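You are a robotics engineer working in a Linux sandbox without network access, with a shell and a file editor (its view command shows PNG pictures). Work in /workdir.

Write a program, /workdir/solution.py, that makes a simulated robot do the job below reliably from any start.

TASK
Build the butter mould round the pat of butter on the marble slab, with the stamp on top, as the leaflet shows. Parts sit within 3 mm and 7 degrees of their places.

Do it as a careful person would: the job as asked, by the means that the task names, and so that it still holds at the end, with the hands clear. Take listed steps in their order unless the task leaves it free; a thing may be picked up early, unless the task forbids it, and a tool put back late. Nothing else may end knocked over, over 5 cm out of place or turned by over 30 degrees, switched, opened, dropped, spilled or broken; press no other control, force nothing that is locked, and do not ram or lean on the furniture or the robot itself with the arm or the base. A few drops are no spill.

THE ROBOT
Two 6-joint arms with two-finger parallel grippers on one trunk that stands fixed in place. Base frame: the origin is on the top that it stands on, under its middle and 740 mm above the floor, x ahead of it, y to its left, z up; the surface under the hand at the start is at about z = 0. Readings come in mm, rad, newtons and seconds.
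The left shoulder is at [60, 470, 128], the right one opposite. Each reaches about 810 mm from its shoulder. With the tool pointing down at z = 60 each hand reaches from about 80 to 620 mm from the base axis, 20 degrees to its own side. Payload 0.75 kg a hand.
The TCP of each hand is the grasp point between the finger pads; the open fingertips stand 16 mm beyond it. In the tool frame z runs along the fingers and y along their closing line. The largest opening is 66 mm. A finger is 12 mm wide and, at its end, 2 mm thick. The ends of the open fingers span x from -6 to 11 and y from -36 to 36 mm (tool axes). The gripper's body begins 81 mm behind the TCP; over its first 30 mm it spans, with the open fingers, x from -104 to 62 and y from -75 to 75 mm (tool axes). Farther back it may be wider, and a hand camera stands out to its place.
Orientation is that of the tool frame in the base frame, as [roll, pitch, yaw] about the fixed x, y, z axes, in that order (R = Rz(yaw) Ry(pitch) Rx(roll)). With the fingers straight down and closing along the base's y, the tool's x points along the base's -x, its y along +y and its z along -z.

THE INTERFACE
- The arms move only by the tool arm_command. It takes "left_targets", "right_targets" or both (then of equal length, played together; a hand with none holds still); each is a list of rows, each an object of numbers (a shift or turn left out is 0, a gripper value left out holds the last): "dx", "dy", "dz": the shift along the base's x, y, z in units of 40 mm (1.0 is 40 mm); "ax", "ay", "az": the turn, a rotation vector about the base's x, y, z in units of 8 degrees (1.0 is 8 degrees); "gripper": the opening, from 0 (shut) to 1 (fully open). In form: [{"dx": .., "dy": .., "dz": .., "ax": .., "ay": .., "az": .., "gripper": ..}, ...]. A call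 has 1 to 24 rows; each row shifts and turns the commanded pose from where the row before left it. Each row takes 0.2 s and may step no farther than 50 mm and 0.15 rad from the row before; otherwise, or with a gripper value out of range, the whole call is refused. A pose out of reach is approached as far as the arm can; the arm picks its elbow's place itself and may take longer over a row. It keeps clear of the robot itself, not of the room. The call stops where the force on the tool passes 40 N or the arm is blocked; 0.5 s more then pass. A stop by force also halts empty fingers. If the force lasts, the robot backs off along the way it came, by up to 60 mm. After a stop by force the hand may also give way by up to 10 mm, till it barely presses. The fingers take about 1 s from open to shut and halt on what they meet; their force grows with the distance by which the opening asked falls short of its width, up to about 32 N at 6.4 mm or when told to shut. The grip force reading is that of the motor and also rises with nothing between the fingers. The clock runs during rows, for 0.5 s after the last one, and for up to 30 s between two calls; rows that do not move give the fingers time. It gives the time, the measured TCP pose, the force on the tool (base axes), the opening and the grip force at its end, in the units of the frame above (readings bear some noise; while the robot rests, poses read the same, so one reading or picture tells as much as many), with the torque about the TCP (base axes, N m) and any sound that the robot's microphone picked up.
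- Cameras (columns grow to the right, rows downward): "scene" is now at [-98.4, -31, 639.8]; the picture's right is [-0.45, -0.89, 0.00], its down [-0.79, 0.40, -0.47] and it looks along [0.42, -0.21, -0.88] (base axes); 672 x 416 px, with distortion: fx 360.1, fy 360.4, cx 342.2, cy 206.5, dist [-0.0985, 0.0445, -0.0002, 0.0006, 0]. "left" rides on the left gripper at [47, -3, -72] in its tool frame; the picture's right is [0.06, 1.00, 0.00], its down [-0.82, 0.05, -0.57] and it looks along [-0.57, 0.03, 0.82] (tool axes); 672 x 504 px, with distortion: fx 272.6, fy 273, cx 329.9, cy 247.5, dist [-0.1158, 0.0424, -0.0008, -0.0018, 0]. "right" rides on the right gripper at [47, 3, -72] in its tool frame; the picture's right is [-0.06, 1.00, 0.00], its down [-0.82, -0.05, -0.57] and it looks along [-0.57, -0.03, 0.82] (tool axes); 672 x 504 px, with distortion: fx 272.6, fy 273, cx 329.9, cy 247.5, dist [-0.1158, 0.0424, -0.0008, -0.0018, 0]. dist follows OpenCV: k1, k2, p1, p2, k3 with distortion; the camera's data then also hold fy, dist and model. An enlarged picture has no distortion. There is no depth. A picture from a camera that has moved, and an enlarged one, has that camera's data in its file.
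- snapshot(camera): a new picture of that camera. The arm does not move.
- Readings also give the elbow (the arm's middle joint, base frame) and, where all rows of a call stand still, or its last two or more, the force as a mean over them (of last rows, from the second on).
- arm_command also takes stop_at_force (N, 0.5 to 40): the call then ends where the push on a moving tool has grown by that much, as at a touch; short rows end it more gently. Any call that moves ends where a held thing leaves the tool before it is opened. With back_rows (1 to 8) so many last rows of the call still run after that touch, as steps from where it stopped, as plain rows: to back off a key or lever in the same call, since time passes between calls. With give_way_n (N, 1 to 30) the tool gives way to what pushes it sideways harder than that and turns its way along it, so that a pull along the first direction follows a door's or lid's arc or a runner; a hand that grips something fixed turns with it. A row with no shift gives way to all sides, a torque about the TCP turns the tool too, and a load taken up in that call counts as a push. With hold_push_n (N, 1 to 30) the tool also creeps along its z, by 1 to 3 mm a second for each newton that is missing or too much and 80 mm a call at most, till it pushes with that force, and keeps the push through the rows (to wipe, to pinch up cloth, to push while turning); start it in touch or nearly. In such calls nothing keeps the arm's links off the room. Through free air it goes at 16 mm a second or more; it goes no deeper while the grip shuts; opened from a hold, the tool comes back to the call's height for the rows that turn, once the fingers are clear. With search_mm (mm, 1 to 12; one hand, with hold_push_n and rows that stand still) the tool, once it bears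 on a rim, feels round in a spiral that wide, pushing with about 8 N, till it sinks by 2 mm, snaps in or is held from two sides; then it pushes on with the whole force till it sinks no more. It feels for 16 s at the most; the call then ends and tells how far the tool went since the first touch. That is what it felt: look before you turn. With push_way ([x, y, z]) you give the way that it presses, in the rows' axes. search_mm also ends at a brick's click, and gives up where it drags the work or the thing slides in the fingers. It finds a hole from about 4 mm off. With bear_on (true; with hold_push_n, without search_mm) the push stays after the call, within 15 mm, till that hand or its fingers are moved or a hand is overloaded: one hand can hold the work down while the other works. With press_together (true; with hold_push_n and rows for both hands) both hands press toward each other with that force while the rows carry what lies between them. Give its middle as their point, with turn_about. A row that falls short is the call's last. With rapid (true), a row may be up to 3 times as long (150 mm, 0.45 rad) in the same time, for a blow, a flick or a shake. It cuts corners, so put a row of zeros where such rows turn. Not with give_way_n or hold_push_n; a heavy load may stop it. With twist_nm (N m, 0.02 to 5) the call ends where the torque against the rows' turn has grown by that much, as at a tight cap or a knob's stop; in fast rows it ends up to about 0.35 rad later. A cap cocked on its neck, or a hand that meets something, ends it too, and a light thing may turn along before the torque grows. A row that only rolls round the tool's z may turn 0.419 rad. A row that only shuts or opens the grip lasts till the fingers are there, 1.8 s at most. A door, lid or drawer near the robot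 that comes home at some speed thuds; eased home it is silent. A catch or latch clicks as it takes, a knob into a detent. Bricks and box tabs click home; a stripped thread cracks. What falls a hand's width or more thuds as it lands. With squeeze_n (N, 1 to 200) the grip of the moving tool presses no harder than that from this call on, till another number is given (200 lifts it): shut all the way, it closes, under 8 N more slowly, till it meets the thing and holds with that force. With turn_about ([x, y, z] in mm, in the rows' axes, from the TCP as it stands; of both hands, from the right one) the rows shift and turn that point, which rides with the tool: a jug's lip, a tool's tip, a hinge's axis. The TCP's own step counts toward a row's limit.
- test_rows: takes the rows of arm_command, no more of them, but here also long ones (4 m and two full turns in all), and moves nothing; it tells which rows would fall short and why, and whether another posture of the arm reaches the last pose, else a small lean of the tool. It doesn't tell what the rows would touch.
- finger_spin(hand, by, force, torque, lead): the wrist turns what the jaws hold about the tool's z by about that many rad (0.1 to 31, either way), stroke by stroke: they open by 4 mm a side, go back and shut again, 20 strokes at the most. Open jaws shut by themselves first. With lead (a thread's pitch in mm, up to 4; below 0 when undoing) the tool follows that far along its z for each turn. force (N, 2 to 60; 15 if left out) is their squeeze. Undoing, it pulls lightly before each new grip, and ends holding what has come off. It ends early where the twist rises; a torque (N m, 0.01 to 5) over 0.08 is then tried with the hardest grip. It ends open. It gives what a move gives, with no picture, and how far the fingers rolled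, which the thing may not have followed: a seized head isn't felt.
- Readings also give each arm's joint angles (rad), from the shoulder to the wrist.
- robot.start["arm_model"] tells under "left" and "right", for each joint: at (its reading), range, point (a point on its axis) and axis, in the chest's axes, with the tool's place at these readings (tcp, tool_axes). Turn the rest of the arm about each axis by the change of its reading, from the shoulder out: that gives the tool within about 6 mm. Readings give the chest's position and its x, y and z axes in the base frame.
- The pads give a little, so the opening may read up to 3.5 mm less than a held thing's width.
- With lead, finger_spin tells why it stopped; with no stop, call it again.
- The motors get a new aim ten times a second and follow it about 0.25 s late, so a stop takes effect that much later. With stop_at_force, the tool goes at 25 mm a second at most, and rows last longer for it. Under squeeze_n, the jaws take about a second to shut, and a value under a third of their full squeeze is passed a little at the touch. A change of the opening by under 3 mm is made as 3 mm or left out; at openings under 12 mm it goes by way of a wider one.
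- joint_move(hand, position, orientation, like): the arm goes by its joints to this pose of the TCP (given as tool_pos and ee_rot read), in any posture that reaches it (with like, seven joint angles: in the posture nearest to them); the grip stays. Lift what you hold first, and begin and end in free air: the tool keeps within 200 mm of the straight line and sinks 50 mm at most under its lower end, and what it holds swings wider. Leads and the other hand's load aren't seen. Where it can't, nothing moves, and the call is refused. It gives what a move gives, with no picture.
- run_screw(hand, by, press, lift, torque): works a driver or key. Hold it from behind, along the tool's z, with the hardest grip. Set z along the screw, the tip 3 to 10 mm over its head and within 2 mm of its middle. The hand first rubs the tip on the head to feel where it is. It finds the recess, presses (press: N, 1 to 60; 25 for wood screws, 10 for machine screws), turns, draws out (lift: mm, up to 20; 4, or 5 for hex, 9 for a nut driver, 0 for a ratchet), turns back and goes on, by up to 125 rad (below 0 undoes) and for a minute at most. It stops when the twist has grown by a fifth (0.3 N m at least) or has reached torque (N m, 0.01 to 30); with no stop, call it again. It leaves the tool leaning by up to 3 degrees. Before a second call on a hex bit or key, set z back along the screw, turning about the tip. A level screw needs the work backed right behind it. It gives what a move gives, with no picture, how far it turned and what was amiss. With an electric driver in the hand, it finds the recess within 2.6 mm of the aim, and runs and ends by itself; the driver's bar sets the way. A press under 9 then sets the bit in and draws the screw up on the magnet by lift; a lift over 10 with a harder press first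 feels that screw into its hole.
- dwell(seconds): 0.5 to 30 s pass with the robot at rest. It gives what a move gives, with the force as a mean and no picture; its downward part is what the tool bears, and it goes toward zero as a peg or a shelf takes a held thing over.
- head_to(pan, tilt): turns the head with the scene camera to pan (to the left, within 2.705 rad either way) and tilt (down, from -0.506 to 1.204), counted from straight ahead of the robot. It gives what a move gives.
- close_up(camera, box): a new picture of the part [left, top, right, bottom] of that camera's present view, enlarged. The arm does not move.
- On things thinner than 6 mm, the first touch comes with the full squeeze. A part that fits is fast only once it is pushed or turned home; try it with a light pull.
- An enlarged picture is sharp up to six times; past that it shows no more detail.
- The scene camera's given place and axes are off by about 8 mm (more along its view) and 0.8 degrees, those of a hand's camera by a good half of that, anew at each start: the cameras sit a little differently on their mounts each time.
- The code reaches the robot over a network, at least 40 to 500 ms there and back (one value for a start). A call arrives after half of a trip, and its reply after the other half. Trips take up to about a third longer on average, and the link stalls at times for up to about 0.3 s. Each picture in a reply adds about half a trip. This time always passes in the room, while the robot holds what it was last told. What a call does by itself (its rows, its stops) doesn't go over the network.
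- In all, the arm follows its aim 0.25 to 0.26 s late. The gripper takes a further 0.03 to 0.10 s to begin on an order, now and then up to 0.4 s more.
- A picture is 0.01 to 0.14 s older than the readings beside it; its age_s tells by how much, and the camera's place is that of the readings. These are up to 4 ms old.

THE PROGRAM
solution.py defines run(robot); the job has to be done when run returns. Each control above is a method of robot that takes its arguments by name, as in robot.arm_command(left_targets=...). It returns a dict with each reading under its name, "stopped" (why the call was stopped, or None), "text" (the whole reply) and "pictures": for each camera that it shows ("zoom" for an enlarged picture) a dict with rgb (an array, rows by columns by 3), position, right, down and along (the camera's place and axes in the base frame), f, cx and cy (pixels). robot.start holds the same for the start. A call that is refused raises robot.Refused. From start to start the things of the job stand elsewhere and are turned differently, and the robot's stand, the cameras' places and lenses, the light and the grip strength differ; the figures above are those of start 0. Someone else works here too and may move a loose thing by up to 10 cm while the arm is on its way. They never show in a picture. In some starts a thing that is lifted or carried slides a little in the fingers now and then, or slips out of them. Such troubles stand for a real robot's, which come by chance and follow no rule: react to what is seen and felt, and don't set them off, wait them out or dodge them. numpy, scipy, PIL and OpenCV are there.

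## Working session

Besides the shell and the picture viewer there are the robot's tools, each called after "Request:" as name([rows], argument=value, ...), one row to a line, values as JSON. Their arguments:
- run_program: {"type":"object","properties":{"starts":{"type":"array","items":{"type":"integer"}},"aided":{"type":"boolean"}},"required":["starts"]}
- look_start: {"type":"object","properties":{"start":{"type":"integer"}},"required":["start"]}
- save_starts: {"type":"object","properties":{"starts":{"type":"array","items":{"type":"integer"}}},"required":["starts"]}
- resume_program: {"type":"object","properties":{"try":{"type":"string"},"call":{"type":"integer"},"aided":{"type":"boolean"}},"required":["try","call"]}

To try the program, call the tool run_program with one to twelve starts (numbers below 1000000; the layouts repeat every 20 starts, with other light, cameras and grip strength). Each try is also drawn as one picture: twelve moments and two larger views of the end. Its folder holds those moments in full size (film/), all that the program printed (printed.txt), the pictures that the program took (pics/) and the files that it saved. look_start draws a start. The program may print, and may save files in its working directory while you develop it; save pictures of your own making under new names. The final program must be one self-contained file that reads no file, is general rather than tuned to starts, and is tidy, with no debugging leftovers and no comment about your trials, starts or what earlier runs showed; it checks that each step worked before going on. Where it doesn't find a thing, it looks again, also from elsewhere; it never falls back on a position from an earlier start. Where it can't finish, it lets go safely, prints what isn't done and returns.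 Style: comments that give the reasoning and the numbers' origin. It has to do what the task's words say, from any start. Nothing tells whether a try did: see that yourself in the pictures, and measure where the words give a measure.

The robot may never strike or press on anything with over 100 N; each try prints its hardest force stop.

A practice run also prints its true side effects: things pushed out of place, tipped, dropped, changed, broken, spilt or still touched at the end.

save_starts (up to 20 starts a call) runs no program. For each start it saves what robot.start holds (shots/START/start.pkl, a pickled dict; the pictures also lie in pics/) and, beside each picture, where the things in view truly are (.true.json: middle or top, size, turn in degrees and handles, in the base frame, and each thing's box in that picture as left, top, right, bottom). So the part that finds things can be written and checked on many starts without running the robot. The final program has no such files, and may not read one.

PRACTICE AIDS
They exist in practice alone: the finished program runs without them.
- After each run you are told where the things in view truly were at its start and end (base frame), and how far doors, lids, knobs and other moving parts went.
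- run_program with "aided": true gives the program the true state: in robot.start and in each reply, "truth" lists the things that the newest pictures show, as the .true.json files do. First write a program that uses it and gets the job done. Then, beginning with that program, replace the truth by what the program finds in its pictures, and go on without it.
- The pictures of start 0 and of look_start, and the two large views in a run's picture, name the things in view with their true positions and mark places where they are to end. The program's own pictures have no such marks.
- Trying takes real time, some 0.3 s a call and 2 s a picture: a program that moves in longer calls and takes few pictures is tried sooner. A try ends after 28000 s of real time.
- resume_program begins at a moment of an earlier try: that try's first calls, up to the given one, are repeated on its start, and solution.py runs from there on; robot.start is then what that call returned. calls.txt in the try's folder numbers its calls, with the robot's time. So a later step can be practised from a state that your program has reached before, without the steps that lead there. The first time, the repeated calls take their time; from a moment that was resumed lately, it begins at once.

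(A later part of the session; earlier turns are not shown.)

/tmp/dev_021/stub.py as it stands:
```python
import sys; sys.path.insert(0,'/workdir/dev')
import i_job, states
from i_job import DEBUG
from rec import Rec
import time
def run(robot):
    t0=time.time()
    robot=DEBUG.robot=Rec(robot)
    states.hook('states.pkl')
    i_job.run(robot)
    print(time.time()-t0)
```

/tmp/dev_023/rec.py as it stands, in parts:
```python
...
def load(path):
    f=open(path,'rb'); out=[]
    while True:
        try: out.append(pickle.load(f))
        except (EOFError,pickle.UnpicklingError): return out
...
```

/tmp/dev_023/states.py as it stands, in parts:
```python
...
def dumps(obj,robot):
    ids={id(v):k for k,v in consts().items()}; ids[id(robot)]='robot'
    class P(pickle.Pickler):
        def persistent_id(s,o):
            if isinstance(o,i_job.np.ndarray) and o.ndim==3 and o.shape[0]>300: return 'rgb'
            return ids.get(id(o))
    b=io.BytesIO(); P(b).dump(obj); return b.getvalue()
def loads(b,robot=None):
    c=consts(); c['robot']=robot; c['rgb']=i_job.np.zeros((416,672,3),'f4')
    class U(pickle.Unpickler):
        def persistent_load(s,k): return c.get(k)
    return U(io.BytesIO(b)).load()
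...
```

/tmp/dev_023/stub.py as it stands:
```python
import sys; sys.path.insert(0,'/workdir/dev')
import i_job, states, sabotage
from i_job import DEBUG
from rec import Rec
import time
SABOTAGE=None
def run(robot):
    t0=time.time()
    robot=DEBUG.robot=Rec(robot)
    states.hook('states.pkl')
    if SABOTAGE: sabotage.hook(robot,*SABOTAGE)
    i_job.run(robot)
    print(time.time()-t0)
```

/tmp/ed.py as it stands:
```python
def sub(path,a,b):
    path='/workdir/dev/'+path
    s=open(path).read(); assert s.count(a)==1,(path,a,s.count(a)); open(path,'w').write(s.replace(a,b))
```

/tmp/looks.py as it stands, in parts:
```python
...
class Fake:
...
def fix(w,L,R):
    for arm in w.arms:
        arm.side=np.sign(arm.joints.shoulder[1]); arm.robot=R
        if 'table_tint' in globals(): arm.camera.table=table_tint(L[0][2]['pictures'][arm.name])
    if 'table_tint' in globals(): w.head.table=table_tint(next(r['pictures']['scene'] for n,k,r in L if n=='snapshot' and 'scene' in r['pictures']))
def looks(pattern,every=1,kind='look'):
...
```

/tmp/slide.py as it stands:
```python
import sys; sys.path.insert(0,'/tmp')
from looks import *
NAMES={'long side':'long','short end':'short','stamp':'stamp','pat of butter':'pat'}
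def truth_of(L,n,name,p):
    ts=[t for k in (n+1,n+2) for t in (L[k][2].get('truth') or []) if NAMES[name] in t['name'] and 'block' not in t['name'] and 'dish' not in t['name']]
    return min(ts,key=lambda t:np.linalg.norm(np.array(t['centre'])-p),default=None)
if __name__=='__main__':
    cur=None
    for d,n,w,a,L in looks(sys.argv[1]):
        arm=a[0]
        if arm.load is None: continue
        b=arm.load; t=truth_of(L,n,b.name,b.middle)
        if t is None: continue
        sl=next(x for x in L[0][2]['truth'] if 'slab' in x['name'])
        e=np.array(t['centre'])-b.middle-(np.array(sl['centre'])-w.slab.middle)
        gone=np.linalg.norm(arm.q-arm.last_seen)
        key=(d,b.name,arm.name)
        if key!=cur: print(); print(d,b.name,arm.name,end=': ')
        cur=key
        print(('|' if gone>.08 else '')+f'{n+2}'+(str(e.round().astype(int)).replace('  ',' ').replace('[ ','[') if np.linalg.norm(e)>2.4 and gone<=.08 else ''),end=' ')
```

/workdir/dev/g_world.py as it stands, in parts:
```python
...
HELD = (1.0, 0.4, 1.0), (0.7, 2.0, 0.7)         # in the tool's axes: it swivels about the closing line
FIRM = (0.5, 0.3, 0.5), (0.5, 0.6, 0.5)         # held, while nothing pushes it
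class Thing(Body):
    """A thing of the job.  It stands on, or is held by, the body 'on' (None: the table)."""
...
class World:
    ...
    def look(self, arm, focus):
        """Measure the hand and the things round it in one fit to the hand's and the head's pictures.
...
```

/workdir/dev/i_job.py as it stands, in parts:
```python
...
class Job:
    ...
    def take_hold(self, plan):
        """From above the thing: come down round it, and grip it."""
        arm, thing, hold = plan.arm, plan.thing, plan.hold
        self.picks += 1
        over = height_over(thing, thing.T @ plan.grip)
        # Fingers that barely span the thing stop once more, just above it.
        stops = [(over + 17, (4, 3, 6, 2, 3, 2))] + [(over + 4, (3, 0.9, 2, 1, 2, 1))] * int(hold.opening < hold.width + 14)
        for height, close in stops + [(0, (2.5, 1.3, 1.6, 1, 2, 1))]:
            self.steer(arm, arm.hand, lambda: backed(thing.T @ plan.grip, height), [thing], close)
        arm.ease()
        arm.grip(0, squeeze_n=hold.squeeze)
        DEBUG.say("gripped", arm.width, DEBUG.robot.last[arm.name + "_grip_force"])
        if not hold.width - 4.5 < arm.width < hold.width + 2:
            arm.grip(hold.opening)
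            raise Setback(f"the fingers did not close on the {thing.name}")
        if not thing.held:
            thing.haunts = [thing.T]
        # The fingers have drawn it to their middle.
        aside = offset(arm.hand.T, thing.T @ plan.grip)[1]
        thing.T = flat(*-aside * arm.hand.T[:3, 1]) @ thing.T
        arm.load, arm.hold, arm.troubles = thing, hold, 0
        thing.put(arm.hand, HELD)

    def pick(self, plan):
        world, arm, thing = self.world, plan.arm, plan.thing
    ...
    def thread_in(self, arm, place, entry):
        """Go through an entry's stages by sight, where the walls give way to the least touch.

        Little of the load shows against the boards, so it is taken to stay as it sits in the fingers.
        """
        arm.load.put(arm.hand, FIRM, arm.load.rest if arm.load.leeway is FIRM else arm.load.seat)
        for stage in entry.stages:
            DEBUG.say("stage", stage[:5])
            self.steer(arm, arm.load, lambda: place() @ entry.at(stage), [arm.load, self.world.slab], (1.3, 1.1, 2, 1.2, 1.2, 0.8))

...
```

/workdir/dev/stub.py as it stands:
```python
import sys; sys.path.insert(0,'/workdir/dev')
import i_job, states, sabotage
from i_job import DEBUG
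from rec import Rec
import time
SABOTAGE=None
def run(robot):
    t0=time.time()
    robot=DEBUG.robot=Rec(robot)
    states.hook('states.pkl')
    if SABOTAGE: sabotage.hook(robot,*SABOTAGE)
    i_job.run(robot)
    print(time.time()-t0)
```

View /tmp/v.jpg

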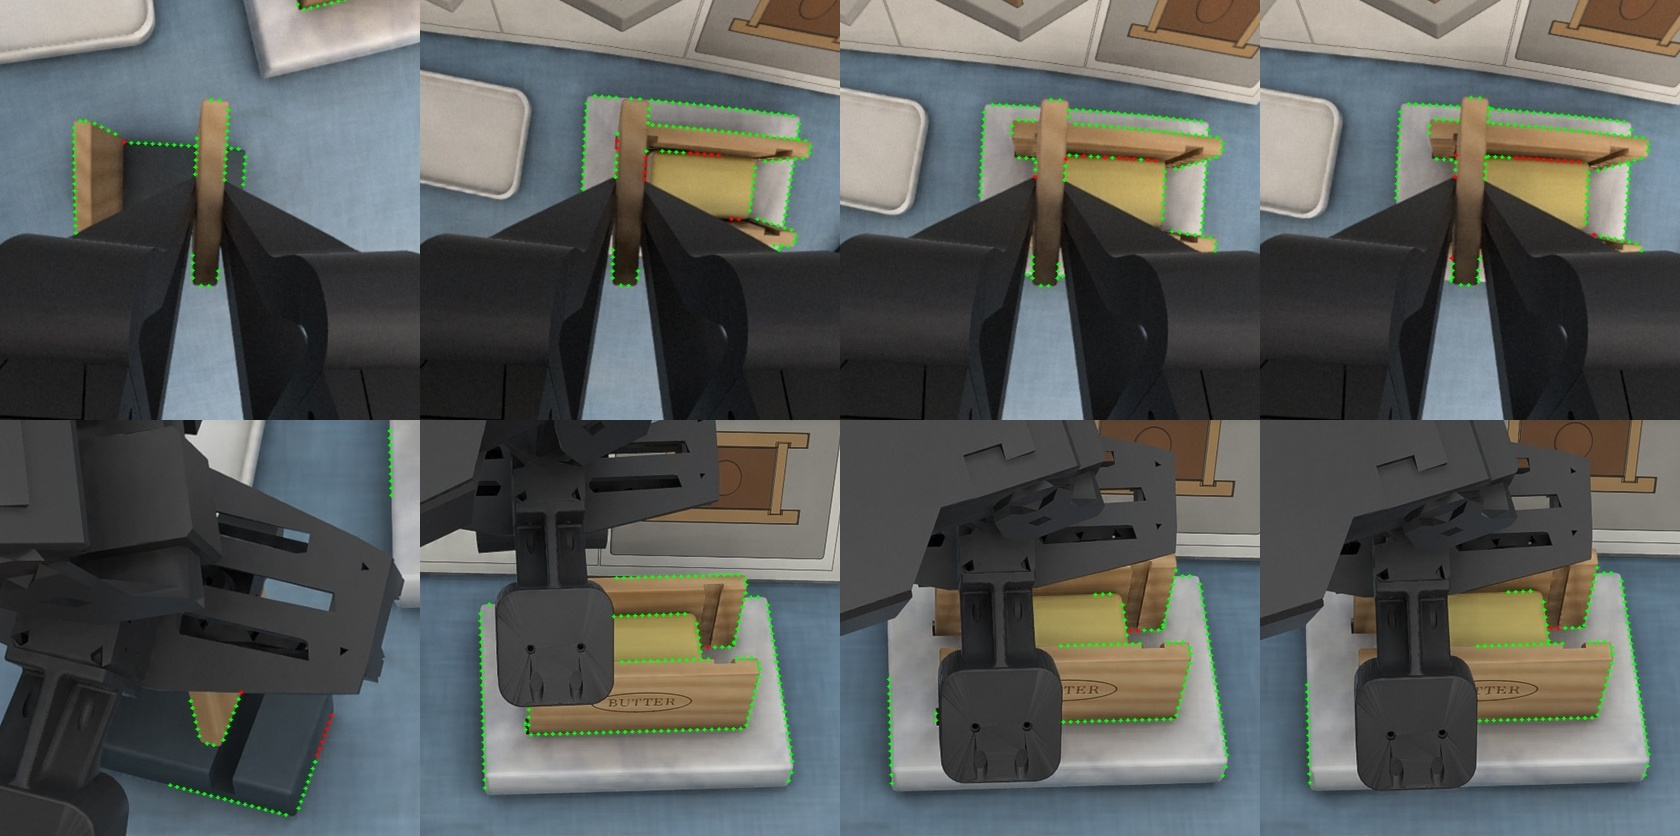

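View /tmp/v2.jpg

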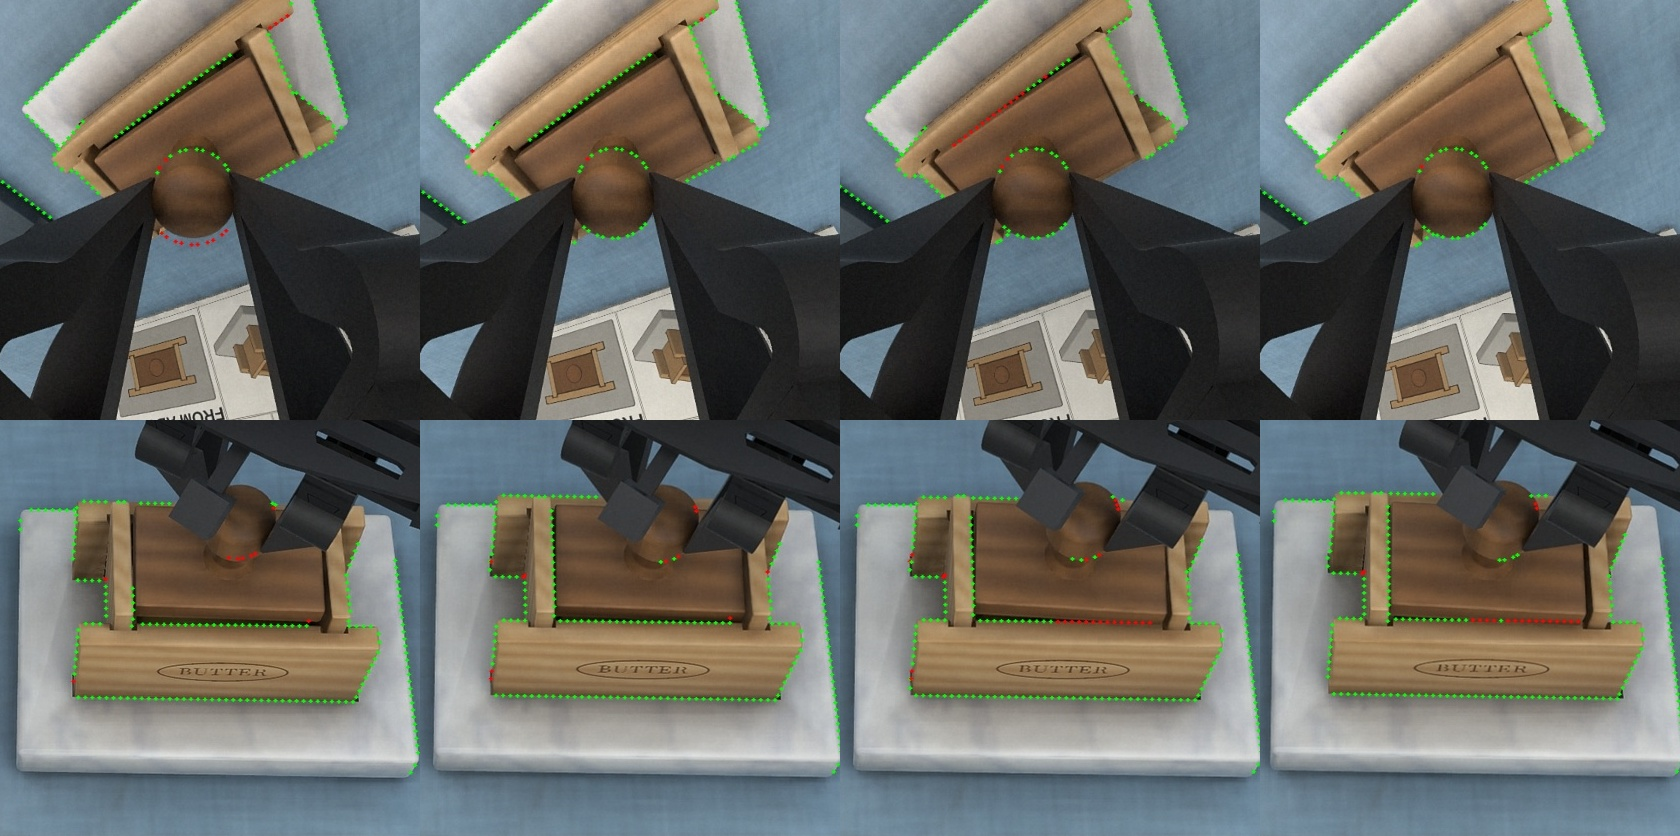

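```bash
cd /workdir && cat > /tmp/tsw.py <<'E'
import sys; sys.path.insert(0,'/tmp')
from slide import *
import g_world, copy
def seqs(pattern,name):
    cur=None;out=[]
    for d,n,w,a,L in looks(pattern):
        arm=a[0]
        if arm.load is None or arm.load.name!=name: cur=None; continue
        if cur is None: cur=[]; out.append(cur)
        if len(cur)<3: cur.append((d,n,w,a,L))
        if len(cur)==3 and cur[-1][1]==n: yield cur; 
def tilt(T): return np.degrees(np.arccos(T[2,2]))
orig=Thing.tie
def variant(sw0,sw1,sh1):
    def tie(s,slack=1.0):
        t=orig(s,slack)
        if s.held and s.leeway is HELD:
            if slack==1: t.leeway[4]=sw0*DEG
            if slack==2: t.leeway[4]=sw1*DEG; t.leeway[[0,2]]=sh1
        return t
    Thing.tie=tie
res=[]
for seq in seqs(sys.argv[1],'short end'):
    if seq[2][3][0].load.leeway is not FIRM: continue
    line=[]
    for v in ((2,4,2),(2,2,2),(1,1,2),(.7,.7,1),(.5,.5,.6)):
        seat=None
        for k,(d,n,w0,a0,L) in enumerate(seq):
            R=Fake(L[n+1:n+12]); w,a=states.loads(states.dumps((w0,a0),w0.robot),R); fix(w,L,R)
            arm=a[0]; b=arm.load
            variant(v[1] if k==1 else v[0],v[1],v[2]) if k else variant(v[0],v[0],1.5)
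            if seat is not None:
                b.T=arm.hand.T@seat
                if b.rest is not None: b.rest=seat
            try: w.look(*a)
            except Setback: pass
            seat=b.seat
        t=truth_of(L,n,b.name,b.middle); sl=next(x for x in L[0][2]['truth'] if 'slab' in x['name'])
        e=(np.array(t['centre'])-b.middle-(np.array(sl['centre'])-w.slab.middle))@b.T[:3,:3]
        dt=t['tilt']-tilt(b.T)
        line.append((e[1]-33*dt*DEG,e[2],dt))
    res.append(line); print(d,n,' | '.join('%5.1f %5.1f %5.1f'%x for x in line),flush=True)
pickle.dump(res,open(sys.argv[2],'wb'))
E
(OMP_NUM_THREADS=1 timeout 575 python3 /tmp/tsw.py '023*' /tmp/sw_a.pkl > /tmp/sw_a.txt 2>&1 & OMP_NUM_THREADS=1 timeout 575 python3 /tmp/tsw.py '02[14]*' /tmp/sw_b.pkl >/tmp/sw_b.txt 2>&1; wait); cat /tmp/sw_a.txt /tmp/sw_b.txt; python3 -c "
import pickle,numpy as np
R=np.array(pickle.load(open('/tmp/sw_a.pkl','rb'))+pickle.load(open('/tmp/sw_b.pkl','rb')))
print(np.sqrt((R**2).mean(0)).round(2)); print(R.mean(0).round(2))"
```

```text
023_start41 254   0.0   0.3   0.1 |   0.0   0.3   0.1 |   0.0   0.3   0.1 |   0.0   0.3   0.1 |   0.0   0.3   0.1
023_start41 305   0.1  -0.5   0.6 |   0.1  -0.5   0.6 |   0.3  -0.5   0.3 |   0.3  -0.5   0.3 |   1.7  -1.6  -0.9
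023_start42 229  -0.7  -0.0  -0.2 |  -0.7  -0.0  -0.2 |  -0.7  -0.0  -0.2 |  -0.7  -0.0  -0.2 |  -0.7  -0.0  -0.2
023_start42 280  -0.4   0.5   0.3 |  -0.4   0.5   0.3 |  -0.4   0.5   0.3 |  -0.4   0.5   0.3 |  -0.4   0.5   0.3
023_start43 228  -0.3   0.3  -0.0 |  -0.3   0.3  -0.1 |  -0.3   0.1  -0.4 |  -0.3   0.1  -0.4 |  -0.2   0.2  -0.3
023_start43 280  -0.8   0.1   0.9 |  -0.8   0.3   1.4 |  -0.8   0.3   1.4 |  -0.8   0.0   0.8 |  -0.8  -0.1   0.5
023_start44 211   0.2   0.1  -0.2 |   0.2   0.1  -0.2 |   0.2   0.1  -0.2 |   0.2   0.1  -0.2 |   0.2   0.2  -0.1
023_start44 261   0.2  -0.1  -0.2 |   0.2  -0.1  -0.2 |   0.2  -0.1  -0.2 |   0.2  -0.1  -0.2 |   0.2  -0.1  -0.2
023_start45 273  -1.4  -0.4   0.1 |  -1.4  -0.4   0.0 |  -1.4  -0.4   0.0 |  -1.4  -0.4   0.0 |  -1.4  -0.4   0.0
023_start45 326   0.6  -1.1  -0.0 |   0.6  -1.1  -0.0 |   0.7  -1.3  -0.0 |   0.8  -1.4  -0.0 |   0.9  -1.5  -0.0
023_start46 190   0.4   0.8   0.1 |   0.3   0.4   0.4 |   0.3   0.7   0.1 |   0.3   0.6   0.0 |   0.3   0.6   0.0
023_start46 239   1.9   0.0  -1.1 |   2.0  -0.1  -0.9 |   1.7  -0.4  -0.2 |   1.7  -0.4  -0.1 |   1.6  -0.4  -0.1
021_start15 173  -0.9  -0.9  -0.4 |  -0.9  -0.9  -0.4 |  -0.9  -0.9  -0.4 |  -0.9  -0.9  -0.4 |  -0.9  -0.8  -0.4
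021_start15 263  -0.9  -0.1   0.1 |  -0.9  -0.1   0.1 |  -0.9  -0.1   0.1 |  -0.9  -0.1   0.1 |  -1.0  -0.1   0.1
021_start3 161   0.9  -0.2  -0.6 |   0.9  -0.2  -0.5 |   0.8  -0.2  -0.4 |   0.8  -0.2  -0.3 |   0.8  -0.2  -0.3
021_start3 210  -0.1   0.3   0.5 |  -0.1   0.2   0.5 |  -0.1   0.2   0.4 |  -0.1   0.2   0.3 |  -0.1   0.1   0.2
021_start6 212   0.2   0.3   1.5 |   0.2   0.4   1.6 |   0.2   0.3   1.4 |   0.2   0.2   1.2 |   0.2   0.1   1.1
021_start6 265   0.7  -0.2  -0.7 |   0.7  -0.2  -0.7 |   0.6  -0.3  -0.6 |   0.6  -0.3  -0.6 |   0.6  -0.3  -0.5
021_start9 183  -0.1   0.2  -0.1 |  -0.1   0.2  -0.1 |  -0.1   0.2  -0.1 |  -0.1   0.2  -0.1 |  -0.1   0.2  -0.1
021_start9 234  -0.8   0.3   0.1 |  -0.8   0.3   0.1 |  -0.8   0.3   0.1 |  -0.8   0.3   0.1 |  -0.8   0.3   0.1
024_start22 160  -1.5  -0.1   0.3 |  -1.5  -0.1   0.3 |  -1.5  -0.1   0.3 |  -1.4  -0.9   0.3 |  -1.4  -1.2   0.4
024_start22 208  -0.3   0.1   0.3 |  -0.3   0.1   0.3 |  -0.3   0.1   0.3 |  -0.3   0.1   0.3 |  -0.4   0.1   0.3
024_start41 190  -0.1   0.0   0.0 |  -0.1   0.0   0.0 |  -0.1   0.0   0.0 |  -0.1   0.0   0.0 |  -0.1   0.0   0.0
024_start41 237  -1.4  -0.7   2.1 |   0.1  -0.1   0.8 |   0.5  -0.0   0.4 |   0.5   0.0   0.4 |   0.5   0.0   0.4
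024_start47 189  -0.4  -0.6   0.5 |  -0.4  -0.6   0.5 |  -0.4  -0.6   0.5 |  -0.4  -0.6   0.5 |  -0.4  -0.6   0.5
024_start47 238   1.4   0.2  -0.3 |   1.4   0.2  -0.3 |   1.3   0.3  -0.0 |   1.3   0.3  -0.0 |   1.3   0.3  -0.0
024_start48 173   2.7  -0.5  -2.2 |   1.9  -0.4  -1.4 |   1.2  -0.3  -0.7 |   1.0  -0.2  -0.5 |   0.9  -0.2  -0.4
024_start48 281   0.6   0.9   0.4 |   0.6   0.9   0.4 |   0.6   0.8   0.5 |   0.5   0.8   0.4 |   0.5   0.8   0.4
[[0.95 0.46 0.75]
 [0.84 0.42 0.61]
 [0.77 0.45 0.48]
 [0.75 0.47 0.38]
 [0.81 0.57 0.38]]
[[-0.   -0.03  0.07]
 [ 0.02 -0.01  0.09]
 [ 0.   -0.03  0.1 ]
 [ 0.   -0.07  0.08]
 [ 0.05 -0.13  0.04]]
```

```bash
cd /workdir && python3 - <<'E'
import sys; sys.path.insert(0,'/tmp')
from ed import sub
J='i_job.py'
sub(J,'''        thing.put(arm.hand, HELD)

    def pick''','''        # An end shows too little of itself to tell a swivel from a slide, and it swivels only when it is pushed.
        thing.put(arm.hand, FIRM if thing.shape is END else HELD)

    def pick''')
sub(J,'arm.load.rest if arm.load.leeway is FIRM else arm.load.seat','arm.load.seat if arm.load.rest is None else arm.load.rest')
E
cp -r dev /tmp/dev_025; sed 's/^SABOTAGE=None/SABOTAGE=([1,2,3,4,5,6],2)/' dev/stub.py > solution.py
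```

```text
(no output)
```

Request:
run_program(starts=[50,51,52,53,54,55], aided=true)

```text
start 50: the program ran to its end; ended at 694 s after 481 calls; force stops 0; side effects: none; picture: runs/025_start50/film.png
truly, at the start (base frame, mm): grooved marble slab middle [361.0, -53.0, 12.0], turned 47.0 degrees; long mould side middle [320.0, -250.0, 39.0], turned -112.0 degrees; short mould end middle [176.0, 78.0, 41.0], turned -75.0 degrees; long mould side middle [372.0, -271.0, 39.0], turned -112.0 degrees; short mould end middle [191.0, 26.0, 41.0], turned -75.0 degrees; pat of butter middle [417.0, 146.0, 22.0], turned -84.0 degrees; butter stamp middle [134.0, -177.0, 28.0], turned -1.0 degrees; long slotted block middle [346.0, -260.0, 10.0], turned -112.0 degrees; small slotted block middle [183.0, 52.0, 10.0], turned -75.0 degrees; butter dish middle [417.0, 146.0, 6.0], turned -88.0 degrees; leaflet middle [608.0, -131.0, 133.0], turned -88.0 degrees
truly, at the end (base frame, mm): grooved marble slab middle [361.0, -53.0, 12.0], turned 47.0 degrees; long mould side middle [338.0, -33.0, 45.0], turned -133.0 degrees; short mould end middle [391.0, -21.0, 57.0], turned -133.0 degrees; long mould side middle [382.0, -74.0, 45.0], turned 47.0 degrees; short mould end middle [330.0, -87.0, 57.0], turned 47.0 degrees; pat of butter middle [359.0, -54.0, 42.0], turned -133.0 degrees; butter stamp middle [360.0, -53.0, 88.0], turned -133.0 degrees; long slotted block middle [345.0, -260.0, 10.0], turned -112.0 degrees; butter dish middle [417.0, 146.0, 6.0], turned -88.0 degrees; leaflet middle [608.0, -131.0, 133.0], turned -88.0 degrees; small slotted block middle [183.0, 51.0, 10.0], turned -75.0 degrees
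Looking again: SABOTAGE: dropped
Looking again: SABOTAGE: dropped
Looking again: the stamp has come down on something
The mould is built.
923.0982308387756

start 51: the program ran to its end; ended at 1095 s after 627 calls; force stops 0; side effects: none; picture: runs/025_start51/film.png
truly, at the start (base frame, mm): grooved marble slab middle [235.0, -19.0, 12.0], turned -23.0 degrees; long mould side middle [302.0, -229.0, 39.0], turned -73.0 degrees; short mould end middle [216.0, 201.0, 41.0], turned -75.0 degrees; long mould side middle [356.0, -213.0, 39.0], turned -73.0 degrees; short mould end middle [230.0, 149.0, 41.0], turned -75.0 degrees; pat of butter middle [380.0, 194.0, 22.0], turned -61.0 degrees; butter stamp middle [119.0, -184.0, 28.0], turned 48.0 degrees; butter dish middle [380.0, 194.0, 6.0], turned -65.0 degrees; small slotted block middle [223.0, 175.0, 10.0], turned -75.0 degrees; long slotted block middle [329.0, -221.0, 10.0], turned -73.0 degrees; leaflet middle [581.0, -85.0, 133.0], turned -91.0 degrees
truly, at the end (base frame, mm): grooved marble slab middle [235.0, -19.0, 12.0], turned -23.0 degrees; long mould side middle [223.0, -48.0, 45.0], turned -23.0 degrees; short mould end middle [193.0, -1.0, 57.0], turned 157.0 degrees; long mould side middle [247.0, 8.0, 45.0], turned 157.0 degrees; short mould end middle [276.0, -38.0, 57.0], turned -23.0 degrees; butter stamp middle [235.0, -20.0, 88.0], turned -22.0 degrees; long slotted block middle [327.0, -222.0, 10.0], turned -74.0 degrees; small slotted block middle [223.0, 175.0, 10.0], turned -75.0 degrees; butter dish middle [380.0, 194.0, 6.0], turned -65.0 degrees
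Looking again: the long side does not go into its groove
Looking again: SABOTAGE: dropped
Looking again: SABOTAGE: dropped
The mould is built.
1341.9045622348785

start 52: the program ran to its end; ended at 898 s after 510 calls; force stops 0; side effects: none; picture: runs/025_start52/film.png
truly, at the start (base frame, mm): grooved marble slab middle [228.0, 14.0, 12.0], turned 99.0 degrees; long mould side middle [294.0, -231.0, 39.0], turned -105.0 degrees; short mould end middle [241.0, 246.0, 41.0], turned -111.0 degrees; long mould side middle [348.0, -246.0, 39.0], turned -105.0 degrees; short mould end middle [222.0, 196.0, 41.0], turned -111.0 degrees; pat of butter middle [415.0, 200.0, 22.0], turned -98.0 degrees; butter stamp middle [169.0, -293.0, 28.0], turned 167.0 degrees; leaflet middle [515.0, -110.0, 133.0], turned -94.0 degrees; butter dish middle [415.0, 200.0, 6.0], turned -102.0 degrees; small slotted block middle [232.0, 221.0, 10.0], turned -111.0 degrees; long slotted block middle [321.0, -239.0, 10.0], turned -105.0 degrees
truly, at the end (base frame, mm): grooved marble slab middle [228.0, 13.0, 12.0], turned 99.0 degrees; long mould side middle [259.0, 18.0, 45.0], turned 99.0 degrees; short mould end middle [222.0, 58.0, 57.0], turned -82.0 degrees; long mould side middle [198.0, 10.0, 45.0], turned -81.0 degrees; short mould end middle [236.0, -31.0, 57.0], turned 98.0 degrees; pat of butter middle [229.0, 12.0, 42.0], turned -80.0 degrees; butter stamp middle [227.0, 14.0, 88.0], turned -82.0 degrees; long slotted block middle [320.0, -239.0, 10.0], turned -105.0 degrees; small slotted block middle [232.0, 222.0, 10.0], turned -112.0 degrees; butter dish middle [415.0, 200.0, 6.0], turned -102.0 degrees; leaflet middle [515.0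, -110.0, 133.0], turned -94.0 degrees
Looking again: SABOTAGE: dropped
Looking again: SABOTAGE: dropped
Looking again: no clear way for the left arm
Looking again: the stamp has come down on something
The mould is built.
1116.209165096283

start 53: the program ran to its end; ended at 535 s after 345 calls; force stops 0; side effects: none; picture: runs/025_start53/film.png
truly, at the start (base frame, mm): grooved marble slab middle [224.0, -8.0, 12.0], turned -102.0 degrees; long mould side middle [314.0, -190.0, 39.0], turned -94.0 degrees; short mould end middle [221.0, 196.0, 41.0], turned -82.0 degrees; long mould side middle [370.0, -194.0, 39.0], turned -94.0 degrees; short mould end middle [229.0, 142.0, 41.0], turned -82.0 degrees; pat of butter middle [337.0, 185.0, 22.0], turned -86.0 degrees; butter stamp middle [197.0, -209.0, 28.0], turned 103.0 degrees; butter dish middle [337.0, 185.0, 6.0], turned -90.0 degrees; small slotted block middle [225.0, 169.0, 10.0], turned -82.0 degrees; leaflet middle [513.0, 4.0, 133.0], turned -92.0 degrees; long slotted block middle [342.0, -192.0, 10.0], turned -94.0 degrees
truly, at the end (base frame, mm): grooved marble slab middle [224.0, -8.0, 12.0], turned -102.0 degrees; long mould side middle [194.0, -1.0, 45.0], turned -102.0 degrees; short mould end middle [214.0, -52.0, 57.0], turned 78.0 degrees; long mould side middle [254.0, -14.0, 45.0], turned 78.0 degrees; short mould end middle [233.0, 36.0, 57.0], turned -102.0 degrees; pat of butter middle [224.0, -7.0, 42.0], turned -102.0 degrees; butter stamp middle [224.0, -8.0, 88.0], turned 78.0 degrees; butter dish middle [337.0, 185.0, 6.0], turned -90.0 degrees; long slotted block middle [340.0, -192.0, 10.0], turned -94.0 degrees; small slotted block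 middle [224.0, 172.0, 10.0], turned -82.0 degrees
Looking again: SABOTAGE: dropped
Looking again: SABOTAGE: dropped
The mould is built.
684.0283393859863

start 54: the program ran to its end; ended at 721 s after 417 calls; force stops 0; side effects: none; picture: runs/025_start54/film.png
truly, at the start (base frame, mm): grooved marble slab middle [242.0, -50.0, 12.0], turned 125.0 degrees; long mould side middle [248.0, -279.0, 39.0], turned -96.0 degrees; short mould end middle [241.0, 169.0, 41.0], turned -71.0 degrees; long mould side middle [304.0, -285.0, 39.0], turned -96.0 degrees; short mould end middle [259.0, 118.0, 41.0], turned -71.0 degrees; pat of butter middle [369.0, 183.0, 22.0], turned -91.0 degrees; butter stamp middle [151.0, -238.0, 28.0], turned 108.0 degrees; small slotted block middle [250.0, 143.0, 10.0], turned -71.0 degrees; butter dish middle [369.0, 183.0, 6.0], turned -95.0 degrees; long slotted block middle [276.0, -282.0, 10.0], turned -96.0 degrees; leaflet middle [555.0, -174.0, 133.0], turned -88.0 degrees
truly, at the end (base frame, mm): grooved marble slab middle [242.0, -50.0, 12.0], turned 125.0 degrees; long mould side middle [266.0, -32.0, 45.0], turned 125.0 degrees; short mould end middle [215.0, -14.0, 57.0], turned -54.0 degrees; long mould side middle [217.0, -68.0, 45.0], turned -55.0 degrees; short mould end middle [267.0, -87.0, 57.0], turned -54.0 degrees; pat of butter middle [241.0, -51.0, 42.0], turned -55.0 degrees; butter stamp middle [242.0, -51.0, 88.0], turned 125.0 degrees; long slotted block middle [271.0, -283.0, 10.0], turned -97.0 degrees; butter dish middle [369.0, 183.0, 6.0], turned -95.0 degrees; small slotted block middle [250.0, 145.0, 10.0], turned -71.0 degrees; leaflet middle [555.0, -174.0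, 133.0], turned -88.0 degrees
Looking again: SABOTAGE: dropped
Looking again: SABOTAGE: dropped
The mould is built.
896.8800575733185

start 55: the program ran to its end; ended at 703 s after 467 calls; force stops 0; side effects: none; picture: runs/025_start55/film.png
truly, at the start (base frame, mm): grooved marble slab middle [276.0, -65.0, 12.0], turned -88.0 degrees; long mould side middle [351.0, -301.0, 39.0], turned -67.0 degrees; short mould end middle [261.0, 133.0, 41.0], turned -109.0 degrees; long mould side middle [402.0, -279.0, 39.0], turned -67.0 degrees; short mould end middle [243.0, 81.0, 41.0], turned -109.0 degrees; pat of butter middle [413.0, 182.0, 22.0], turned -65.0 degrees; butter stamp middle [137.0, -189.0, 28.0], turned -24.0 degrees; small slotted block middle [252.0, 107.0, 10.0], turned -109.0 degrees; butter dish middle [413.0, 182.0, 6.0], turned -69.0 degrees; long slotted block middle [376.0, -290.0, 10.0], turned -67.0 degrees; leaflet middle [612.0, -139.0, 133.0], turned -96.0 degrees
truly, at the end (base frame, mm): grooved marble slab middle [276.0, -65.0, 12.0], turned -88.0 degrees; long mould side middle [245.0, -66.0, 45.0], turned -89.0 degrees; short mould end middle [275.0, -20.0, 57.0], turned 91.0 degrees; long mould side middle [306.0, -65.0, 45.0], turned 92.0 degrees; short mould end middle [276.0, -111.0, 57.0], turned -89.0 degrees; pat of butter middle [275.0, -65.0, 42.0], turned -89.0 degrees; butter stamp middle [275.0, -66.0, 88.0], turned -89.0 degrees; long slotted block middle [372.0, -292.0, 10.0], turned -67.0 degrees; butter dish middle [413.0, 182.0, 6.0], turned -69.0 degrees; small slotted block middle [254.0, 110.0, 10.0], turned -109.0 degrees; leaflet middle [612.0, -139.0, 133.0], turned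 -96.0 degrees
Looking again: SABOTAGE: dropped
Looking again: SABOTAGE: dropped
Looking again: the left arm stopped: stopped in row 12 (left hand): the held thing left the tool; the commanded pose is now the measured one
The mould is built.
910.924028635025
```

```bash
cd /workdir; python3 /tmp/score.py 025; for s in 50 51 52 53 54 55; do echo == $s; grep -E "PLAN|PUT|SETBACK|SABOTAGE|AGAIN|ABSENT|search|inspect|SLID|lean" runs/025_start$s/log.txt | grep -v "True.*held" | cut -c1-130; done
```

```text
025_start50 482 butter:2.2/0 stamp:1.0/0 side+:1.1/0 side-:1.3/0 end+:1.1/0 end-:1.1/0 again 0 absent 1 setb 3
025_start51 628 butter:1.0/0 stamp:1.0/1 side+:1.1/0 side-:0.9/0 end+:1.5/0 end-:0.7/0 again 5 absent 0 setb 3
025_start52 511 butter:1.4/1 stamp:1.4/1 side+:1.8/0 side-:0.9/0 end+:1.2/1 end-:1.1/1 again 0 absent 0 setb 4
025_start53 346 butter:1.0/0 stamp:0.0/0 side+:0.4/0 side-:0.7/0 end+:0.6/0 end-:0.4/0 again 0 absent 0 setb 2
025_start54 418 butter:1.4/0 stamp:1.0/0 side+:0.5/0 side-:1.1/0 end+:1.5/1 end-:0.8/1 again 0 absent 1 setb 2
025_start55 468 butter:1.0/1 stamp:1.4/1 side+:1.2/0 side-:0.5/1 end+:1.9/1 end-:0.6/1 again 0 absent 0 setb 3
== 50
[0] SABOTAGE planned for picks [2, 6]
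[15] PLAN pat of butter left 5.9 True 45 [359.25 -58.65  24.  ] 
[48] PUT pat of butter [ 0.43  0.25  0.22 -0.39  0.14 -0.49] pat [ 0.43  0.25 24.22]
[48] PLAN long side right 0.6 True 11 [336.77 -37.88  14.05] 
[64] SABOTAGE long side move 2 row 10 of 12
[67] SETBACK SABOTAGE: dropped
[75] search long side [356.37 -35.32  20.  ] right
[80] PLAN long side right 0.6 True 11 [337.05 -37.92  14.01] 
[101]   look right surprise [ 0.1  -0.11  0.66 -0.02  0.02 -0.09] slab:48/48,61/61 block:0/0,16/26 block:5/22,3/3 side:0/0,5/5 sid
[124] PUT long side [-0.14  0.49 -0.11  0.01  0.11  0.03] pat [ 0.39  0.3  24.12]
[124] PLAN long side right 0.8 True 11 [381.7  -79.39  14.08] 
[174] PUT long side [ 0.61  0.23  0.02 -0.    0.04  0.01] pat [ 0.6   0.45 24.01]
[174] PLAN short end right 0.3 True 8 [328.85 -91.79  24.15] 
[221] PUT short end [ 0.43 -0.53 -0.02 -0.43  0.28  0.78] pat [ 0.58  0.47 23.92]
[221] PLAN short end left 1.2 True 8 [389.67 -25.58  24.11] 
[240] SABOTAGE short end move 3 row 3 of 9
[243] SETBACK SABOTAGE: dropped
[251] search short end [-106.99 -200.79   20.  ] right
[256] search short end [-106.94  179.29   20.  ] left
[261] search short end [-106.96 -363.25   20.  ] right
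[266] search short end [386.13 -25.01 125.54] right
[271] PLAN short end left 2.1 False 8 [280. 150.   0.] 
[293] PLAN short end left 1.4 False 8 [280. 180.   0.] held
[309] PLAN short end left 1.2 True 8 [389.69 -25.67  24.15] 
[359] PUT short end [-0.37 -0.21  0.04  0.25 -0.03 -0.17] pat [ 0.66  0.5  24.17]
[359] PLAN stamp right 0.4 True 27 [359.   -58.64  60.16] 
[417] SETBACK the stamp has come down on something
[422] inspect [ 0.14 -0.44  0.61  0.09 14.91 -0.56]
[469] lean 0.0 0
[474] PUT stamp [ 1.13  0.47 -0.6   0.27 -0.11 -0.41] pat [ 0.71 -0.05 24.  ]
== 51
[0] SABOTAGE planned for picks [5, 4]
[15] PLAN pat of butter left 0.4 True 45 [235.2   -8.79  24.  ] 
[46] PUT pat of butter [ 0.92  0.89  0.33  0.07 -0.22 -0.86] pat [ 0.92  0.89 24.33]
[46] PLAN long side right 0.4 True 11 [223.38 -37.05  14.05] 
[87] AGAIN
[107] AGAIN
[126] AGAIN
[145] AGAIN
[164] AGAIN
[167] SETBACK the long side does not go into its groove
[172] inspect [-1.01 -1.2   1.    1.34  0.44  0.28]
[214] PUT long side [ 0.75 -0.1  -0.21 -0.03  0.   -0.37] pat [ 0.58 -1.17 24.07]
[214] PLAN long side right 0.3 True 11 [223.33 -37.06  14.34] 
[264] PUT long side [-1.12  0.15 -0.15 -0.19  0.8   0.09] pat [ 0.79 -0.03 24.21]
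[264] PLAN short end left 0.3 True 8 [193.51   8.39  24.47] 
[282] SABOTAGE short end move 2 row 19 of 24
[285] SETBACK SABOTAGE: dropped
[292] search short end [284.68 259.32  20.  ] left
[297] PLAN short end left 0.3 True 8 [193.53   8.56  24.47] 
[312] SABOTAGE short end move 2 row 20 of 24
[315] SETBACK SABOTAGE: dropped
[324] search short end [213.23   3.88  20.  ] right
[329] PLAN short end right 1.7 False 8 [400. -60.   0.] 
[349] PLAN short end right 1.3 False 8 [400. -60.   0.] held
[366] PLAN long side right 0.4 True 11 [223.15 -37.04  14.35] 
[415] PUT long side [-0.77  0.5  -0.12 -0.03  0.73  0.21] pat [ 0.38 -0.28 24.28]
[415] PLAN short end right 0.4 True 8 [276.45 -26.53  24.3 ] 
[461] PUT short end [ 0.5   0.54  0.   -0.1   0.08  0.58] pat [ 0.46 -0.96 24.19]
[461] PLAN short end left 0.1 False 56.4 [423.67  -8.72 121.31] 
[480] PLAN short end right 5.0 False 8 [423.73  -8.82 121.21] 
[501] PLAN short end right 4.0 False 8 [400. -60.   0.] held
[517] PLAN short end right 0.4 True 8 [193.38   8.26  24.52] 
[563] PUT short end [-0.9  -0.07 -0.09 -0.21 -0.05  0.7 ] pat [ 0.7  -0.69 23.98]
[563] PLAN stamp right 0.3 True 27 [234.93  -9.16  60.41] 
[615] lean -0.14403025854543117 0
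[620] PUT stamp [-0.21 -0.15 -0.45  0.93  0.21  0.46] pat [-0.08 -0.   24.  ]
== 52
[0] SABOTAGE planned for picks [2, 4]
[15] PLAN pat of butter left 0.3 True 45 [229.89   7.9   24.01] 
[60] PUT pat of butter [-1.11 -1.13  0.29  0.03 -0.22  1.28] pat [-1.11 -1.13 24.29]
[60] PLAN long side right 0.5 True 11 [199.56   3.62  14.05] 
[76] SABOTAGE long side move 2 row 5 of 13
[79] SETBACK SABOTAGE: dropped
[87] search long side [ 289.61 -141.29   20.  ] right
[92] PLAN long side right 0.5 True 11 [199.7    3.7   14.13] 
[137] PUT long side [ 0.97 -0.36  0.23 -0.45 -0.03 -0.24] pat [-1.63 -1.26 24.  ]
[137] PLAN long side right 0.9 True 11 [259.89  12.09  14.19] 
[153] SABOTAGE long side move 2 row 11 of 31
[156] SETBACK SABOTAGE: dropped
[164] search long side [ 246.   -119.74   20.  ] right
[169] PLAN long side right 1.1 False 62.0 [ 112.54 -144.76  116.2 ] 
[192] PLAN long side left 3.7 False 11 [ 112.55 -114.76  116.2 ] 
[215] PLAN long side left 3.1 False 11 [100. 180.   0.] held
[215] SETBACK no clear way for the left arm
[220] inspect [-0.39  1.87  2.17 -0.37  0.4  -0.13]
[226] PLAN long side left 3.2 False 11 [100. 180.   0.] held
[243] PLAN long side left 0.5 True 11 [259.87  12.31  14.25] 
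[287] PUT long side [-0.58  0.08 -0.13  0.3   0.07 -0.3 ] pat [-1.03 -1.16 24.17]
[287] PLAN short end left 0.2 True 8 [223.28  52.38  24.34] 
[351] PUT short end [ 0.92 -0.71 -0.11  0.38 -0.16  0.29] pat [-1.01 -0.9  24.27]
[351] PLAN short end left 0.2 True 8 [223.45  52.27  24.32] 
[400] PUT short end [-0.78  0.25 -0.12 -0.52 -0.17 -0.15] pat [-0.89 -1.06 24.47]
[400] PLAN stamp right 0.5 True 27 [229.66   7.69  60.26] 
[450] SETBACK the stamp has come down on something
[455] inspect [ 1.7   0.05 -1.82 -0.74  0.56  0.46]
[498] lean -0.09927742660801542 0
[503] PUT stamp [ 0.69  0.4  -0.2  -0.59  0.1   0.06] pat [-0.96 -0.64 24.  ]
== 53
[0] SABOTAGE planned for picks [1, 2]
[15] PLAN pat of butter left 0.4 True 45 [221.7    0.42  24.02] 
[31] SABOTAGE pat of butter move 2 row 10 of 13
[34] SETBACK SABOTAGE: dropped
[42] search pat of butter [240.91   2.67  20.  ] right
[47] PLAN pat of butter right 0.3 True 45 [221.68   0.44  24.05] 
[59] SABOTAGE pat of butter move 1 row 2 of 9
[62] SETBACK SABOTAGE: dropped
[67] inspect [ 1.27 -1.27  9.    1.06 -5.26 -2.01]
[89] PUT pat of butter [ 0.61 -0.27  0.38  0.11  0.07 -0.33] pat [ 0.61 -0.27 24.38]
[89] PLAN long side right 0.4 True 11 [191.74   6.65  14.11] 
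[134] PUT long side [-0.52 -0.27 -0.23  0.09  0.13  0.02] pat [ 0.48 -0.23 24.36]
[134] PLAN long side right 0.7 True 11 [251.43  -5.9   14.12] 
[179] PUT long side [-0.27 -0.2   0.05 -0.11  0.01  0.2 ] pat [ 0.7  -0.68 24.29]
[179] PLAN short end left 0.2 True 8 [230.68  44.49  24.19] 
[226] PUT short end [-0.11 -0.06 -0.02 -0.73 -0.41 -0.84] pat [ 0.64 -0.43 24.41]
[226] PLAN short end left 0.8 True 8 [212.32 -43.68  24.11] 
[284] PUT short end [ 0.97 -0.01 -0.   -0.07 -0.3  -1.21] pat [ 0.63 -0.51 24.26]
[284] PLAN stamp right 0.3 True 27 [221.5    0.36  60.15] 
[333] lean 0.01055709218525891 0
[338] PUT stamp [-0.61 -0.62 -0.69 -0.41  0.01 -0.28] pat [ 0.2  -0.16 24.  ]
== 54
[0] SABOTAGE planned for picks [2, 1]
[15] PLAN pat of butter left 0.8 True 45 [249.46 -57.82  24.  ] 
[33] SABOTAGE pat of butter move 3 row 3 of 8
[36] SETBACK SABOTAGE: dropped
[41] inspect [ 1.99  2.97 19.55 -0.56 -1.09  0.31]
[72] PUT pat of butter [-0.32  0.76  0.13 -0.02  0.07 -0.42] pat [-0.32  0.76 24.13]
[72] PLAN long side right 0.3 True 11 [224.55 -75.39  14.01] 
[85] SABOTAGE long side move 1 row 7 of 9
[88] SETBACK SABOTAGE: dropped
[96] search long side [ 276.04 -290.18   20.  ] right
[101] PLAN long side right 0.3 True 11 [224.57 -75.32  13.98] 
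[116]   look right surprise [-0.54 -0.17 -0.55  0.01 -0.01 -0.1 ] slab:12/13,0/0 block:22/46,24/26 side:45/45,98/98 side:28/29,7/7
[144] PUT long side [ 0.5  -0.2  -0.27 -0.28  0.19 -0.15] pat [-0.44  0.95 24.01]
[144] PLAN long side right 2.3 False 62.0 [107.3  110.77 111.02] 
[162] PLAN long side left 4.1 False 11 [105.57 113.28 112.14] 
[183] PLAN long side left 2.4 False 11 [160.  90.   0.] held
[199] PLAN long side left 0.7 True 11 [274.27 -40.29  14.14] 
[249] PUT long side [-0.83  0.24  0.28 -0.02  0.03  0.  ] pat [-0.1   0.63 24.31]
[249] PLAN short end left 0.4 True 8 [223.38 -21.29  24.1 ] 
[305] PUT short end [ 0.59  0.14 -0.35 -0.27  0.21 -1.22] pat [-0.31  0.49 23.92]
[305] PLAN short end right 2.8 True 8 [275.27 -94.53  24.12] 
[354] PUT short end [ 0.48 -0.28 -0.14  0.31  0.21 -0.74] pat [ 0.19  0.67 24.01]
[354] PLAN stamp right 0.3 True 27 [249.06 -58.04  60.11] 
[405] lean 0.10356521648049721 0
[410] PUT stamp [-0.17  0.67 -0.85  0.88  0.02 -0.09] pat [-0.85 -0.12 24.  ]
== 55
[0] SABOTAGE planned for picks [1, 4]
[15] PLAN pat of butter left 0.9 True 45 [265.73 -63.95  24.01] 
[30] SABOTAGE pat of butter move 2 row 5 of 13
[33] SETBACK SABOTAGE: dropped
[41] search pat of butter [367.44  64.02  20.  ] left
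[46] PLAN pat of butter left 1.3 True 45 [265.84 -64.05  23.97] 
[93] PUT pat of butter [-0.71 -0.58  0.35 -0.25  0.02 -0.58] pat [ 0.71  0.58 24.35]
[93] PLAN long side right 0.3 True 11 [235.13 -65.13  13.95] 
[137] PUT long side [ 1.02 -0.19  0.17  0.01 -0.17 -0.2 ] pat [ 0.65  0.64 24.2 ]
[137] PLAN long side right 0.4 True 11 [296.11 -63.07  14.05] 
[153] SABOTAGE long side move 2 row 23 of 27
[156] SETBACK SABOTAGE: dropped
[164] search long side [341.18 -52.66  20.  ] right
[169] PLAN long side right 0.5 True 11 [296.22 -62.91  14.05] 
[220] PUT long side [-0.98 -0.15  0.05 -0.26  0.13  0.06] pat [ 0.41  0.4  24.07]
[220] PLAN short end left 0.7 True 8 [264.11 -19.09  24.13] 
[240] SLID [ 1.34  0.07 -2.7 ]
[274] PUT short end [ 0.17 -0.62 -0.12  0.47  0.15  0.14] pat [ 0.39  0.24 23.85]
[274] PLAN short end left 0.6 False 8 [130.  60.   0.] 
[290] PLAN short end left 0.6 False 8 [130.  60.   0.] held
[291] SETBACK the left arm stopped: stopped in row 12 (left hand): the held thing left the tool; the commanded pose is now the mea
[299] search short end [182.98  61.15  20.  ] left
[304] search short end [-110.99 -284.86   20.  ] right
[309] search short end [-110.87 -365.49   20.  ] right
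[314] search short end [130.91  59.86  78.56] left
[319] search short end [232.41  84.28   7.72] left
[324] PLAN short end left 2.1 False 56.4 [118.81  20.48 106.67] 
[343] PLAN short end right 5.3 False 8 [118.79  20.52 106.71] 
[401] PUT short end [ 0.22 -0.36  0.03  0.41 -0.55  0.75] pat [ 0.66  0.5  24.12]
[401] PLAN stamp right 0.3 True 27 [265.51 -64.12  60.  ] 
[455] lean 0.0 0
[460] PUT stamp [-0.81  0.74 -0.53 -0.25  0.29  0.35] pat [ 0.55 -0.22 24.  ]
```

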